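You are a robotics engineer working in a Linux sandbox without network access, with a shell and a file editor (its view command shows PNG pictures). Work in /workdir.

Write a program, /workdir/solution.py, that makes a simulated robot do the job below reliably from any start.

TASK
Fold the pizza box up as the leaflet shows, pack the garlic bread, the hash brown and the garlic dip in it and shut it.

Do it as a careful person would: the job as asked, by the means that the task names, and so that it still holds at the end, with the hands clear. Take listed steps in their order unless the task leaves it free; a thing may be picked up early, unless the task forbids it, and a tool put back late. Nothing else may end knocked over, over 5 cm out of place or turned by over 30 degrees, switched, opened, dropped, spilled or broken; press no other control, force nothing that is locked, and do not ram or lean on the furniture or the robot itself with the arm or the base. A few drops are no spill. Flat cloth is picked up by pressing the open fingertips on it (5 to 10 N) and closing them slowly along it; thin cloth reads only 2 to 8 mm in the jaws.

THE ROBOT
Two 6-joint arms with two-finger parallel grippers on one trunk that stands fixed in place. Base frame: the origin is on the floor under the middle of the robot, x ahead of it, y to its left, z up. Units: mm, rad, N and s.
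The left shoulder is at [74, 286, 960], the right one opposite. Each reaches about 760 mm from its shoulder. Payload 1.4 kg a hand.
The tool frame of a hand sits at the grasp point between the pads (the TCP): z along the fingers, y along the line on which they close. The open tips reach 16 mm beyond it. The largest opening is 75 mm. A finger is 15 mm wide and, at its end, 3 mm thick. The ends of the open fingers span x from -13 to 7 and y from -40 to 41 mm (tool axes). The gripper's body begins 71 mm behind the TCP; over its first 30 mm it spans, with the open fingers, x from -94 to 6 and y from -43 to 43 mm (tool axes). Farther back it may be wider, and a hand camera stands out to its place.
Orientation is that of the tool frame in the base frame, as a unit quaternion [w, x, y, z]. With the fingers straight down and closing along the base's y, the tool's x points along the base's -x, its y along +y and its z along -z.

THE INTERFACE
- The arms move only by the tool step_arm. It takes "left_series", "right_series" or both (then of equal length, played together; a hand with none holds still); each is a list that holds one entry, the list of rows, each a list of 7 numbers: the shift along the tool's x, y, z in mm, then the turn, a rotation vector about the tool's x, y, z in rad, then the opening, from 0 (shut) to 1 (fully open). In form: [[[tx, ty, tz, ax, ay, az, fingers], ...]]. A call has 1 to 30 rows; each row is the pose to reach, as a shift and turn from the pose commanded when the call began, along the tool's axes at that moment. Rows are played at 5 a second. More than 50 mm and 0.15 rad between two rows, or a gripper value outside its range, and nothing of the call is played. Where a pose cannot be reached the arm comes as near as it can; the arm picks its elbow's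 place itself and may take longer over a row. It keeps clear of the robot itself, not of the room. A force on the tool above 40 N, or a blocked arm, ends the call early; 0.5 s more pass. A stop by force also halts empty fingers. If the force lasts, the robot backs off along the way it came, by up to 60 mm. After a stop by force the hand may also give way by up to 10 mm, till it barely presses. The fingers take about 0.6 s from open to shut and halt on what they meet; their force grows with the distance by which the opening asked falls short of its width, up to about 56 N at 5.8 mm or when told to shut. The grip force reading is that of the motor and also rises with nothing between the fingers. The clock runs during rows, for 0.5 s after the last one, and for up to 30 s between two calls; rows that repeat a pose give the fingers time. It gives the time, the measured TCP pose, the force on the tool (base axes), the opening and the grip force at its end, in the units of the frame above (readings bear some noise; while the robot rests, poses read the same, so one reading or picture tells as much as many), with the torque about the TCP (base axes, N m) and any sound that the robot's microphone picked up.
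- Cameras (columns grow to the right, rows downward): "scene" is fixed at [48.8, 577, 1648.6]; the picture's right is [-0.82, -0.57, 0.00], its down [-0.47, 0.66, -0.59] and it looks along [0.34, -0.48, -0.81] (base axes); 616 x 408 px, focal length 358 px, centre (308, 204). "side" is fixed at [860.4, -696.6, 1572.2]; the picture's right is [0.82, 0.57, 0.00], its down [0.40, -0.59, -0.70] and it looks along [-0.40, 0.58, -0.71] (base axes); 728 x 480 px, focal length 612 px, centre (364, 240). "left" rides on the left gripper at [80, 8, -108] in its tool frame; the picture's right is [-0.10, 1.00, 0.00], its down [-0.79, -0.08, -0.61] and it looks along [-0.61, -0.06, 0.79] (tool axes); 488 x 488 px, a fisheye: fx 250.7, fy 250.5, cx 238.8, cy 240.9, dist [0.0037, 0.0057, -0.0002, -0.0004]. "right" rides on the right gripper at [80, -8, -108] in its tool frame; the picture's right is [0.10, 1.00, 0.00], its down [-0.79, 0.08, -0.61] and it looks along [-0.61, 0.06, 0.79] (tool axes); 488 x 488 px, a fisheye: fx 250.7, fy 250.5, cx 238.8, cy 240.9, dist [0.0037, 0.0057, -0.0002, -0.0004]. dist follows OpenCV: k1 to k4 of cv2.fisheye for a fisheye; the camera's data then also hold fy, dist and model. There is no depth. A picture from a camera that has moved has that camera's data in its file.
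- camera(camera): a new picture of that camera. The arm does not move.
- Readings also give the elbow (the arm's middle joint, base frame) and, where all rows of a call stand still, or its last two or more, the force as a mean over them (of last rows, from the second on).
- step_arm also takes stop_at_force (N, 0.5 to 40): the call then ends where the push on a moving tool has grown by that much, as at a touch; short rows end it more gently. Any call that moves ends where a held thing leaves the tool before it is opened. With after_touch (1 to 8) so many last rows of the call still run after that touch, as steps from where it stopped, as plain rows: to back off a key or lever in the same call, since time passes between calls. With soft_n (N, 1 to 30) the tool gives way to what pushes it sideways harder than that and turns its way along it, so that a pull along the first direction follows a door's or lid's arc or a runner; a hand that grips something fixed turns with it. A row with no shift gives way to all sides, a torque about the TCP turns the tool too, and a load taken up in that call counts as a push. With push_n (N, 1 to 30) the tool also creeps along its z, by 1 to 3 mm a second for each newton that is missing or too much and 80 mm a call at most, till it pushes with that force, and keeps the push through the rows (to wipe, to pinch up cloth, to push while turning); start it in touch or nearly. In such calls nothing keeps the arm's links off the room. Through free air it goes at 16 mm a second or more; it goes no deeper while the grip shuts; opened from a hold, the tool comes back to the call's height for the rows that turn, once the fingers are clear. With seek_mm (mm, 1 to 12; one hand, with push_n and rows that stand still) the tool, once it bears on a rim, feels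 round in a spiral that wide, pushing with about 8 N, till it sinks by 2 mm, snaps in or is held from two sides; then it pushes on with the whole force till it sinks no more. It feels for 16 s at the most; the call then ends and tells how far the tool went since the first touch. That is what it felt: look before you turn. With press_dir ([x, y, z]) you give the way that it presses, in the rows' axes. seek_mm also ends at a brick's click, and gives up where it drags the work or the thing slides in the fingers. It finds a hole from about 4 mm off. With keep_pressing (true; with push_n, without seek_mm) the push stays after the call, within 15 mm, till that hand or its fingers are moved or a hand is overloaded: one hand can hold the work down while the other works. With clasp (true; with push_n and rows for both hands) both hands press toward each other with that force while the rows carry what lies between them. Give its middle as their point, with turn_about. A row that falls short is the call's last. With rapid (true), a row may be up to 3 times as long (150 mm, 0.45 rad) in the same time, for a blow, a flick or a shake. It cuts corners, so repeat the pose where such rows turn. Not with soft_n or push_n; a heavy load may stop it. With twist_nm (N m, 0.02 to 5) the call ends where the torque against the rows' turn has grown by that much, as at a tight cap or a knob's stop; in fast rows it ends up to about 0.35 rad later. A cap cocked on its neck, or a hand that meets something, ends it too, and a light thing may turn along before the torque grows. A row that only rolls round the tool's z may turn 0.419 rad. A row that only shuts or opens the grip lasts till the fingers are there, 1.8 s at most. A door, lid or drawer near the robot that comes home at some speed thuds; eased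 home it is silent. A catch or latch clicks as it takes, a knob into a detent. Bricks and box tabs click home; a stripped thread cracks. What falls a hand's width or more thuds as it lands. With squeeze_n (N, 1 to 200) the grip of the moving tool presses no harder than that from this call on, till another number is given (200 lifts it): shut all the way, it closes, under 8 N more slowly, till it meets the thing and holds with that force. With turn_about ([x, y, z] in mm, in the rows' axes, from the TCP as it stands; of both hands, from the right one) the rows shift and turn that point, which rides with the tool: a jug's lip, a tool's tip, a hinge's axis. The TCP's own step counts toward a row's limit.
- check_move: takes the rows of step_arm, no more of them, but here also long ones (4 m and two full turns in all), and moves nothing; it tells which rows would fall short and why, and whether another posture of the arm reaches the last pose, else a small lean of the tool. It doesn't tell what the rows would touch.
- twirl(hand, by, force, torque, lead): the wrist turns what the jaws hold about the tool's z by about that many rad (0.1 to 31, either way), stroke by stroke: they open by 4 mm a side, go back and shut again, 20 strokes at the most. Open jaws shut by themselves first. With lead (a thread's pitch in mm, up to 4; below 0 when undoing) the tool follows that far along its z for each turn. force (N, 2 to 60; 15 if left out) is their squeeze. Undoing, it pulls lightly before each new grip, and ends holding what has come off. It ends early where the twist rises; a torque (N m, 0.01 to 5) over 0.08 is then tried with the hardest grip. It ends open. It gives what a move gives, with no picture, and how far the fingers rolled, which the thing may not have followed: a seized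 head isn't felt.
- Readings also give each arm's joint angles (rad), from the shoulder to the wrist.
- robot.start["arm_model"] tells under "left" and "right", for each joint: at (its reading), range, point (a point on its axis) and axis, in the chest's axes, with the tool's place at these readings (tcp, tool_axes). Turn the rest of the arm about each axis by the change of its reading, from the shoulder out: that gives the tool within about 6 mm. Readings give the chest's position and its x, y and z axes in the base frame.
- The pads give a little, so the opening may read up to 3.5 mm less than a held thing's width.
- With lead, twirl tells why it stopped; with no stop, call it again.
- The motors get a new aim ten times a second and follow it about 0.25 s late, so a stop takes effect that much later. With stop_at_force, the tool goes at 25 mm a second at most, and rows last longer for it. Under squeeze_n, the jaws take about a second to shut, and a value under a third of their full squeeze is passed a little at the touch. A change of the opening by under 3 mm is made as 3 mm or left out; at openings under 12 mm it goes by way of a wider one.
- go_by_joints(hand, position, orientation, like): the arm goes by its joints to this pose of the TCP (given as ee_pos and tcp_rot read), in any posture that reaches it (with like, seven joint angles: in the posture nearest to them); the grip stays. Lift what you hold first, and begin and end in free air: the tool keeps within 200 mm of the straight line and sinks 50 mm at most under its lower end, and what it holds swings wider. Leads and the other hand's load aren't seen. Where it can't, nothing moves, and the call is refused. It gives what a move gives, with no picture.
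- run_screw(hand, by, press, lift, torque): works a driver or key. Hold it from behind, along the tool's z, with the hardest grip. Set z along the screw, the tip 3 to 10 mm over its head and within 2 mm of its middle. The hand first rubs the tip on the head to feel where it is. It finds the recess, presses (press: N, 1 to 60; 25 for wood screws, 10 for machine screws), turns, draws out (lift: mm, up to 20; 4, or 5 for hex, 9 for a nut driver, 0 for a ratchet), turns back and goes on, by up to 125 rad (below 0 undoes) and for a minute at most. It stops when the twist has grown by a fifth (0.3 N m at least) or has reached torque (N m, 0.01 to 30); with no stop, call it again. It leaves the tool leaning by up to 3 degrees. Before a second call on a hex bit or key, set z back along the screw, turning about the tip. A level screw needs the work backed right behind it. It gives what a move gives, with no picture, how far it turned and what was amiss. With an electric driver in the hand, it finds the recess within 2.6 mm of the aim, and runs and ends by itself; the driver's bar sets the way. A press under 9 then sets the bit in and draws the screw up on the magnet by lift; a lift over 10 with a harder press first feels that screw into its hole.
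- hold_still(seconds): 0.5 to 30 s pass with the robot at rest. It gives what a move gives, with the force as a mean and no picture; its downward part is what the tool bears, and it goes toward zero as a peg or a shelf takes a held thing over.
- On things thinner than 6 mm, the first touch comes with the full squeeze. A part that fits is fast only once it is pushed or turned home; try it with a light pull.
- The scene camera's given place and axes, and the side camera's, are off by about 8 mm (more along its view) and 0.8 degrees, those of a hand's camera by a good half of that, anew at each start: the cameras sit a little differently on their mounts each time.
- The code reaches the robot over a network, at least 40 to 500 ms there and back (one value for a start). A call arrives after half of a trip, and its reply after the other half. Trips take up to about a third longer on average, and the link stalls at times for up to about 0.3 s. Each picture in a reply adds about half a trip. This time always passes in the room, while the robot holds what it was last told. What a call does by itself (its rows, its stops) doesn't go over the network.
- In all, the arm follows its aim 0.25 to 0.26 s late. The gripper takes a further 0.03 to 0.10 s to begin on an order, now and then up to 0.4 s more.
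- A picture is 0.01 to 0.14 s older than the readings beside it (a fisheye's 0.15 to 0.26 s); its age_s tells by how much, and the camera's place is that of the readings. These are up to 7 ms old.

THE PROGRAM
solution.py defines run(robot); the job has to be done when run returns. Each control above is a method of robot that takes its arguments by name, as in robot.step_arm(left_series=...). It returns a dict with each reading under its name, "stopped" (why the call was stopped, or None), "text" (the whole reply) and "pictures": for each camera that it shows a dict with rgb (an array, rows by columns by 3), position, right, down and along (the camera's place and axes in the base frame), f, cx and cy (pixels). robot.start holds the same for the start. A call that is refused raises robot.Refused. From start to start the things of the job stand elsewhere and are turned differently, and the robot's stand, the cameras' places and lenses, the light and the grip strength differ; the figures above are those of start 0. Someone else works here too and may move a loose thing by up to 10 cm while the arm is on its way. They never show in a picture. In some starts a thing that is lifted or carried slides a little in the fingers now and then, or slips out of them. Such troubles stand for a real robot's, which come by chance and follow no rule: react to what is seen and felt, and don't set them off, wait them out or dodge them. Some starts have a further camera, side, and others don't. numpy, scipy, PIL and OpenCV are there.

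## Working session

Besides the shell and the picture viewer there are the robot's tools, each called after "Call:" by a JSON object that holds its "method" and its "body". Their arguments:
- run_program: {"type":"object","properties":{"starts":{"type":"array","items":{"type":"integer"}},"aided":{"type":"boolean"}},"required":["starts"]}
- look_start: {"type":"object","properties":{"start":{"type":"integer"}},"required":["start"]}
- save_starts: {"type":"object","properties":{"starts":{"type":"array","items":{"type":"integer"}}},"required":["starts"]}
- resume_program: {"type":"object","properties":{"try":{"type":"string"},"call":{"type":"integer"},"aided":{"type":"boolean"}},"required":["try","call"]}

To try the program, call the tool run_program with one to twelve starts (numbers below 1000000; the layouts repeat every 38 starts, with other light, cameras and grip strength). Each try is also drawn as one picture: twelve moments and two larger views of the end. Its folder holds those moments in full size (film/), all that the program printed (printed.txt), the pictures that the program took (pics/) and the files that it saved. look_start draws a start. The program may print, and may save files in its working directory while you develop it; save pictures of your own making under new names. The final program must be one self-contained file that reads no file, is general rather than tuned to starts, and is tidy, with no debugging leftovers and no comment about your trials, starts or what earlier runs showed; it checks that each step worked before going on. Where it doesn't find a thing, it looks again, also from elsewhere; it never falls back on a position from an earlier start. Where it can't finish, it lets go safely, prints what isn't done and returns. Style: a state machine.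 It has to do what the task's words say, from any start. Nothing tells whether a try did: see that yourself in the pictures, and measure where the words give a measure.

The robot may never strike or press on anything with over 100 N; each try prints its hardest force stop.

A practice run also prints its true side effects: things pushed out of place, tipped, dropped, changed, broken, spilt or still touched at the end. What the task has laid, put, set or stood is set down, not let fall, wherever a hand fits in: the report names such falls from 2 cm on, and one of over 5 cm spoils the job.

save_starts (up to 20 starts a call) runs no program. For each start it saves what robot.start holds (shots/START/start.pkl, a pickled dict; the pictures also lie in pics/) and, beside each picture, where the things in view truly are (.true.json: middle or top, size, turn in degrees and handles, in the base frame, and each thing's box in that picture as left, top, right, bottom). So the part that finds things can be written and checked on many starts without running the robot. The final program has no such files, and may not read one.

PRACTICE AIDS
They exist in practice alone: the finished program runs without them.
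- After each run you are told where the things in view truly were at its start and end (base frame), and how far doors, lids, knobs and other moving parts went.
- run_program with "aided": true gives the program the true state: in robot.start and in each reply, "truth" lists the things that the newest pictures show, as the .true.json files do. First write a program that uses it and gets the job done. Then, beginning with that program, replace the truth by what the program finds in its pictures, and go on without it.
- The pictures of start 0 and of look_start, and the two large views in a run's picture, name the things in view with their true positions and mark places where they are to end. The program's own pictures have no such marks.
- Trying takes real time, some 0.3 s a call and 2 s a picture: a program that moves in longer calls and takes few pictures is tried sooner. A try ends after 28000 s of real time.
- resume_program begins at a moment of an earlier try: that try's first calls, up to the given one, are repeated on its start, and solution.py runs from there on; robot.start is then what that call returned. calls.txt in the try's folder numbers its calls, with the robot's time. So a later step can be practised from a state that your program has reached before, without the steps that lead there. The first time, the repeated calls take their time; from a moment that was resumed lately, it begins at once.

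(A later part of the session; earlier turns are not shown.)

View /workdir/view/a.png

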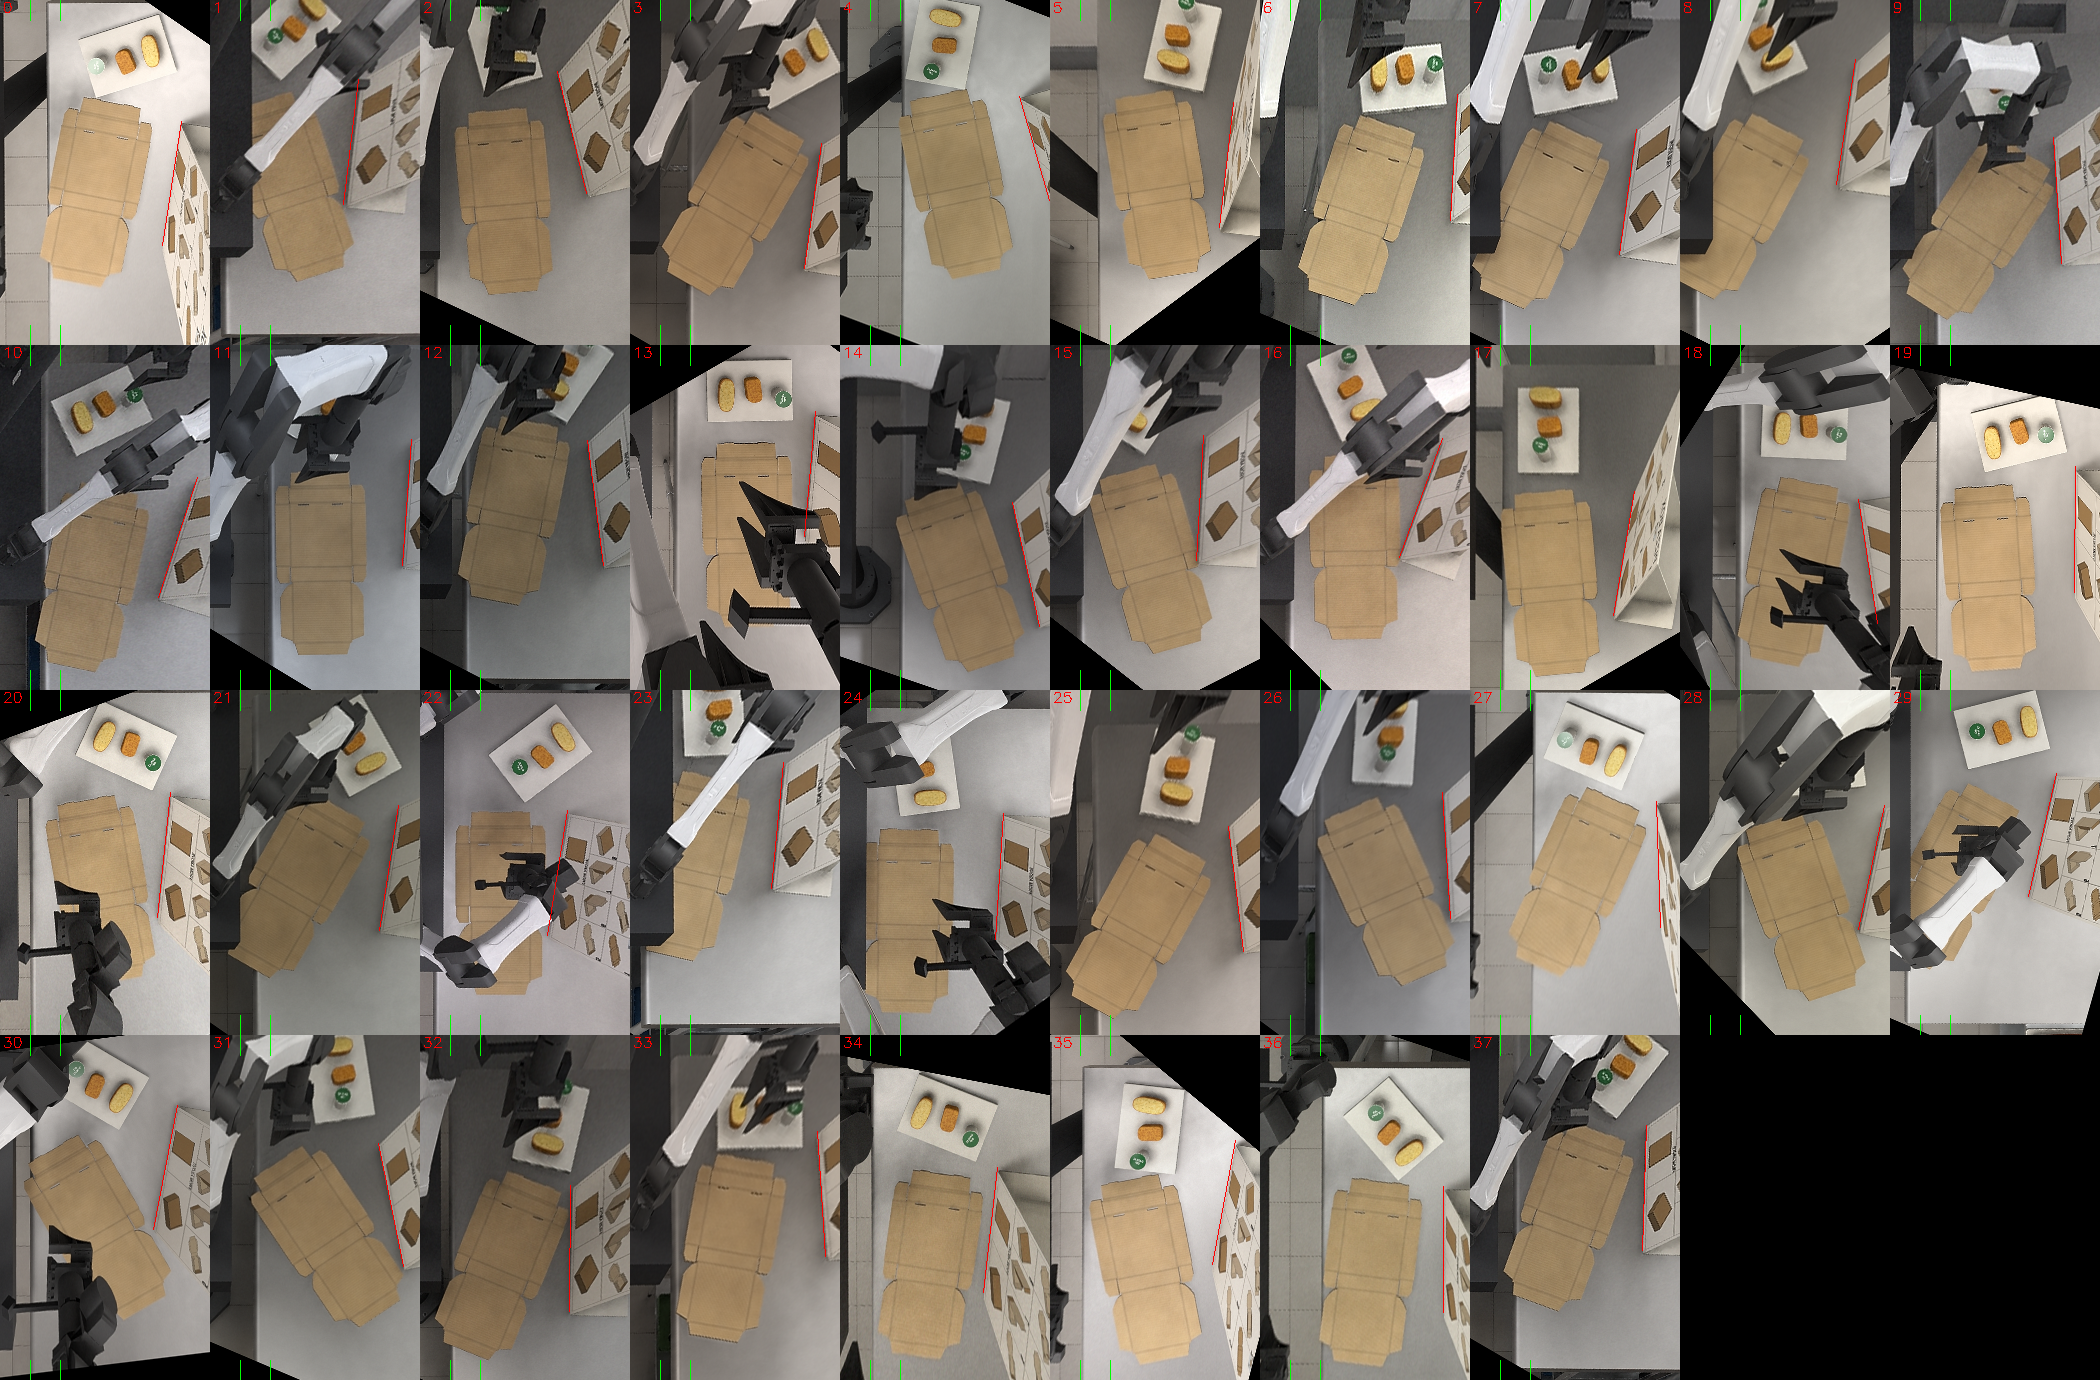

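```bash
cd /workdir; ls; wc -l src/*.py dev/*.py
```

```text
dev
pics
runs
shots
solution.py
src
start0
view
    87 src/a_geometry.py
   130 src/b_box.py
   234 src/c_vision.py
   158 src/d_arm.py
   113 src/e_belief.py
   115 src/f_robot.py
    59 src/g_space.py
   128 src/h_moves.py
    79 src/h_survey.py
   108 dev/base.py
    11 dev/calls.py
    26 dev/camutil.py
    15 dev/e1.py
    25 dev/e10.py
    38 dev/e11.py
    19 dev/e12.py
    19 dev/e13.py
    21 dev/e14.py
     6 dev/e15.py
    16 dev/e16.py
    19 dev/e17.py
    22 dev/e18.py
    32 dev/e19.py
    28 dev/e2.py
     7 dev/e20.py
     6 dev/e21.py
     6 dev/e22.py
     7 dev/e23.py
     6 dev/e24.py
    13 dev/e25.py
    10 dev/e26.py
     4 dev/e27.py
    15 dev/e28.py
     3 dev/e29.py
    11 dev/e3.py
    11 dev/e30.py
     8 dev/e31.py
    10 dev/e32.py
     6 dev/e33.py
     4 dev/e34.py
     8 dev/e35.py
    21 dev/e36.py
    29 dev/e4.py
    26 dev/e5.py
     7 dev/e6.py
    17 dev/e7.py
    25 dev/e8.py
    19 dev/e9.py
    24 dev/fake.py
    14 dev/fake2.py
    70 dev/fing.py
    16 dev/fitarm.py
    28 dev/fitarm2.py
    29 dev/fitarm3.py
    35 dev/fitarm4.py
    22 dev/fric.py
    16 dev/leaf.py
    24 dev/lib.py
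    35 dev/lidreach.py
    23 dev/meet.py
    16 dev/mont.py
    14 dev/motor.py
    10 dev/reach.py
    62 dev/rig.py
    11 dev/stiff.py
    17 dev/survey.py
    14 dev/survey2.py
    13 dev/survey3.py
    17 dev/t1.py
    12 dev/t2.py
    17 dev/t3.py
    12 dev/t4.py
    15 dev/t5.py
    19 dev/t6.py
    10 dev/t_edge.py
    12 dev/t_edge2.py
     8 dev/t_food.py
    13 dev/t_survey.py
     6 dev/up.py
    25 dev/x_common.py
   338 dev/x_new.py
  2784 total
```

```bash
cd /workdir; cat src/a_geometry.py src/b_box.py
```

```text
import math
import re

import cv2
import numpy as np
from scipy.linalg import block_diag
from scipy.ndimage import gaussian_filter, map_coordinates, maximum_filter1d
from scipy.optimize import least_squares
from scipy.spatial import ConvexHull
from scipy.spatial.transform import Rotation

X, Y, Z = np.eye(3)
HANDS = ('left', 'right')


# --------------------------------------------------------------------------
# Geometry (mm; poses are 4 x 4 matrices)
# --------------------------------------------------------------------------

def unit(v):
    v = np.asarray(v, float)
    return v / np.linalg.norm(v, axis=-1, keepdims=True)


def sind(degrees):
    return math.sin(math.radians(degrees))


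def cosd(degrees):
    return math.cos(math.radians(degrees))


def rotation(vector):
    return cv2.Rodrigues(np.asarray(vector, float))[0]


def rotation_vector(matrix):
    return Rotation.from_matrix(matrix).as_rotvec()


def turn(axis, degrees):
    return rotation(unit(axis) * math.radians(degrees))


def pose(position=(0, 0, 0), axes=None):
    result = np.eye(4)
    result[:3, 3] = position
    if axes is not None:
        result[:3, :3] = axes
    return result


def inverse(t):
    return pose(-t[:3, :3].T @ t[:3, 3], t[:3, :3].T)


def apply(t, points):
    return np.asarray(points, float) @ t[:3, :3].T + t[:3, 3]


def about(point, matrix):
    """The pose that turns space by `matrix` round `point`."""
    point = np.asarray(point, float)
    return pose(point - matrix @ point, matrix)


def tool_axes(along, camera_side):
    """Tool axes with the fingers pointing `along` and x (the camera) toward `camera_side`."""
    z = unit(along)
    x = unit(np.asarray(camera_side, float) - z * (z @ camera_side))
    return np.column_stack([x, np.cross(z, x), z])


def blend(a, b, share):
    """The pose that lies `share` of the way from a to b."""
    swing = rotation(rotation_vector(a[:3, :3].T @ b[:3, :3]) * share)
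    return pose(a[:3, 3] + share * (b[:3, 3] - a[:3, 3]), a[:3, :3] @ swing)


def gap(a, b):
    """Distance (mm) and angle (rad) between two poses."""
    return (np.linalg.norm(a[:3, 3] - b[:3, 3]),
            np.linalg.norm(rotation_vector(a[:3, :3].T @ b[:3, :3])))


def heading(t):
    return math.degrees(math.atan2(t[1, 0], t[0, 0]))


# --------------------------------------------------------------------------
# The box.  Its frame has the origin under the middle of the floor, u across
# the blank, v toward the lid and z up.  "-" and "+" name the sign of u.
# --------------------------------------------------------------------------

CARD = 3.0
SIDE_U, SIDE_EDGE_U, EAR_V = 101.5, 149.7, 103.2
FRONT_V, TOP_V, INNER_V, INNER_EDGE_V = -106.5, -154.5, -161.2, -207.0
BACK_V, LID_V, FLAP_V, FLAP_EDGE_V = 106.9, 154.7, 358.2, 398.5
WING_U, WING_EDGE_U = 97.2, 137.5
WALL = SIDE_EDGE_U - SIDE_U
SIGNS = {'-': -1, '+': 1}


class Panel:
    """One stiff piece of the blank: its parent, the crease to it, and its cut edges."""

    def __init__(self, parent, crease, cuts):
        self.parent = parent
        self.cuts = [np.array(cut, float) for cut in cuts]
        corners = np.vstack(self.cuts + ([crease] if crease else [])).astype(np.float32)
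        self.hull = cv2.convexHull(corners)[:, 0].astype(float)
        self.middle = self.hull.mean(0)
        along = np.roll(self.hull, -1, 0) - self.hull
        self.normals = unit(np.column_stack([along[:, 1], -along[:, 0]]))
        self.offsets = (self.normals * self.hull).sum(1)
        self.crease = None
        if crease:
            self.crease = np.array([[*end, CARD / 2] for end in crease])
            self.axis = unit(self.crease[1] - self.crease[0])
            if np.cross(self.axis, np.r_[self.middle, 0] - self.crease[0])[2] < 0:
                self.axis = -self.axis


def mirrored(points, sign):
    return [(sign * u, v) for u, v in points]


def both(points):
    return [mirrored(points, -1), mirrored(points, 1)]


def across(half, v):
    return [(-half, v), (half, v)]


def blank_panels():
    corners = [(SIDE_U, FRONT_V), (SIDE_U, -EAR_V)], [(SIDE_U, EAR_V), (SIDE_U, BACK_V)]
    tab = [(98.5, INNER_V), (96, INNER_EDGE_V), (74, INNER_EDGE_V), (72.5, -210.2),
           (40.5, -210.2), (39, INNER_EDGE_V), (0, INNER_EDGE_V)]
    panels = {
        'floor': Panel(None, None, both(corners[0]) + both(corners[1])),
        'front': Panel('floor', across(SIDE_U, FRONT_V), both([(103, FRONT_V), (103, TOP_V)])),
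        'top': Panel('front', across(98.5, TOP_V), both([(98.5, TOP_V), (98.5, INNER_V)])),
        'inner': Panel('top', across(98.5, INNER_V), both(tab)),
        'back': Panel('floor', across(SIDE_U, BACK_V), both([(103, BACK_V), (103, LID_V)])),
        'lid': Panel('back', across(WING_U, LID_V),
                     both([(WING_U, LID_V), (WING_U, 161)]) + both([(WING_U, 352), (WING_U, FLAP_V)])),
        'flap': Panel('lid', across(93, FLAP_V), both([(93, FLAP_V), (81.5, FLAP_EDGE_V), (0, FLAP_EDGE_V)])),
    }
    wing = [(WING_U, 161), (108, 165), (118, 173), (127, 185), (WING_EDGE_U, 205),
            (WING_EDGE_U, 337), (WING_U, 352)]
    for end, sign in SIGNS.items():
        panels['side' + end] = Panel('floor', mirrored([(SIDE_U, -EAR_V), (SIDE_U, EAR_V)], sign),
                                     [mirrored([(SIDE_EDGE_U, -EAR_V), (SIDE_EDGE_U, EAR_V)], sign)])
        for name, way, tip in (('front ear', -1, 162.7), ('back ear', 1, 158.3)):
            ear = [(105, way * EAR_V), (105, way * tip), (138.5, way * tip),
                   (148, way * (tip - 17)), (148, way * EAR_V)]
            panels[name + end] = Panel('side' + end, mirrored([ear[0], ear[-1]], sign), [mirrored(ear, sign)])
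        panels['wing' + end] = Panel('lid', mirrored([wing[0], wing[-1]], sign), [mirrored(wing, sign)])
    return panels


PANELS = blank_panels()
SLOTS = both([(38, -97.8), (75, -97.8), (75, -102.2), (38, -102.2), (38, -97.8)])


def panel_poses(folds):
    """For each panel, the pose that takes its flat place to its folded place."""
    poses = {}
    for name, panel in PANELS.items():
        if panel.parent is None:
            poses[name] = np.eye(4)
        else:
            poses[name] = poses[panel.parent] @ about(panel.crease[0], turn(panel.axis, folds.get(name, 0)))
    return poses


def first_hits(poses, eye, targets):
    """Where the lines from the eye to the targets meet each panel (0 eye, 1 target, inf never)."""
    hits = np.full((len(PANELS), len(targets)), np.inf)
    for row, (name, panel) in enumerate(PANELS.items()):
        back = inverse(poses[name])
        start = apply(back, eye)
        way = apply(back, targets) - start
        with np.errstate(divide='ignore', invalid='ignore'):
            for face in (0, CARD):
                share = (face - start[2]) / way[:, 2]
                spot = start[:2] + share[:, None] * way[:, :2]
                inside = (share > 0) & (spot @ panel.normals.T <= panel.offsets).all(1)
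                hits[row] = np.where(inside, np.minimum(share, hits[row]), hits[row])
    return hits


def line_marks(spacing=7.0):
    """Points along all cut edges and creases: panel, is-crease, place, direction, outward normal."""
    marks = []

    def add(name, a, b, is_crease, inside, outward=1):
        length = np.linalg.norm(b - a)
        along = (b - a) / length
        normal = np.array([along[1], -along[0]])
        normal *= outward * np.sign(normal @ (a - inside))
        count = int((length - 3) / spacing + 0.4)
        for k in range(count):
            place = a + along * (1.5 + (length - 3) * (k + 0.5) / count)
            marks.append((list(PANELS).index(name), is_crease, [*place, CARD / 2], [*along, 0], [*normal, 0]))

    for name, panel in PANELS.items():
        for cut in panel.cuts:
            for a, b in zip(cut, cut[1:]):
                add(name, a, b, False, panel.middle)
        if panel.crease is not None:
            add(name, panel.crease[0, :2], panel.crease[1, :2], True, panel.middle)
    return [np.array(column) for column in zip(*marks)]


MARK_PANEL, MARK_CREASE, MARK_PLACE, MARK_ALONG, MARK_OUT = line_marks()
```

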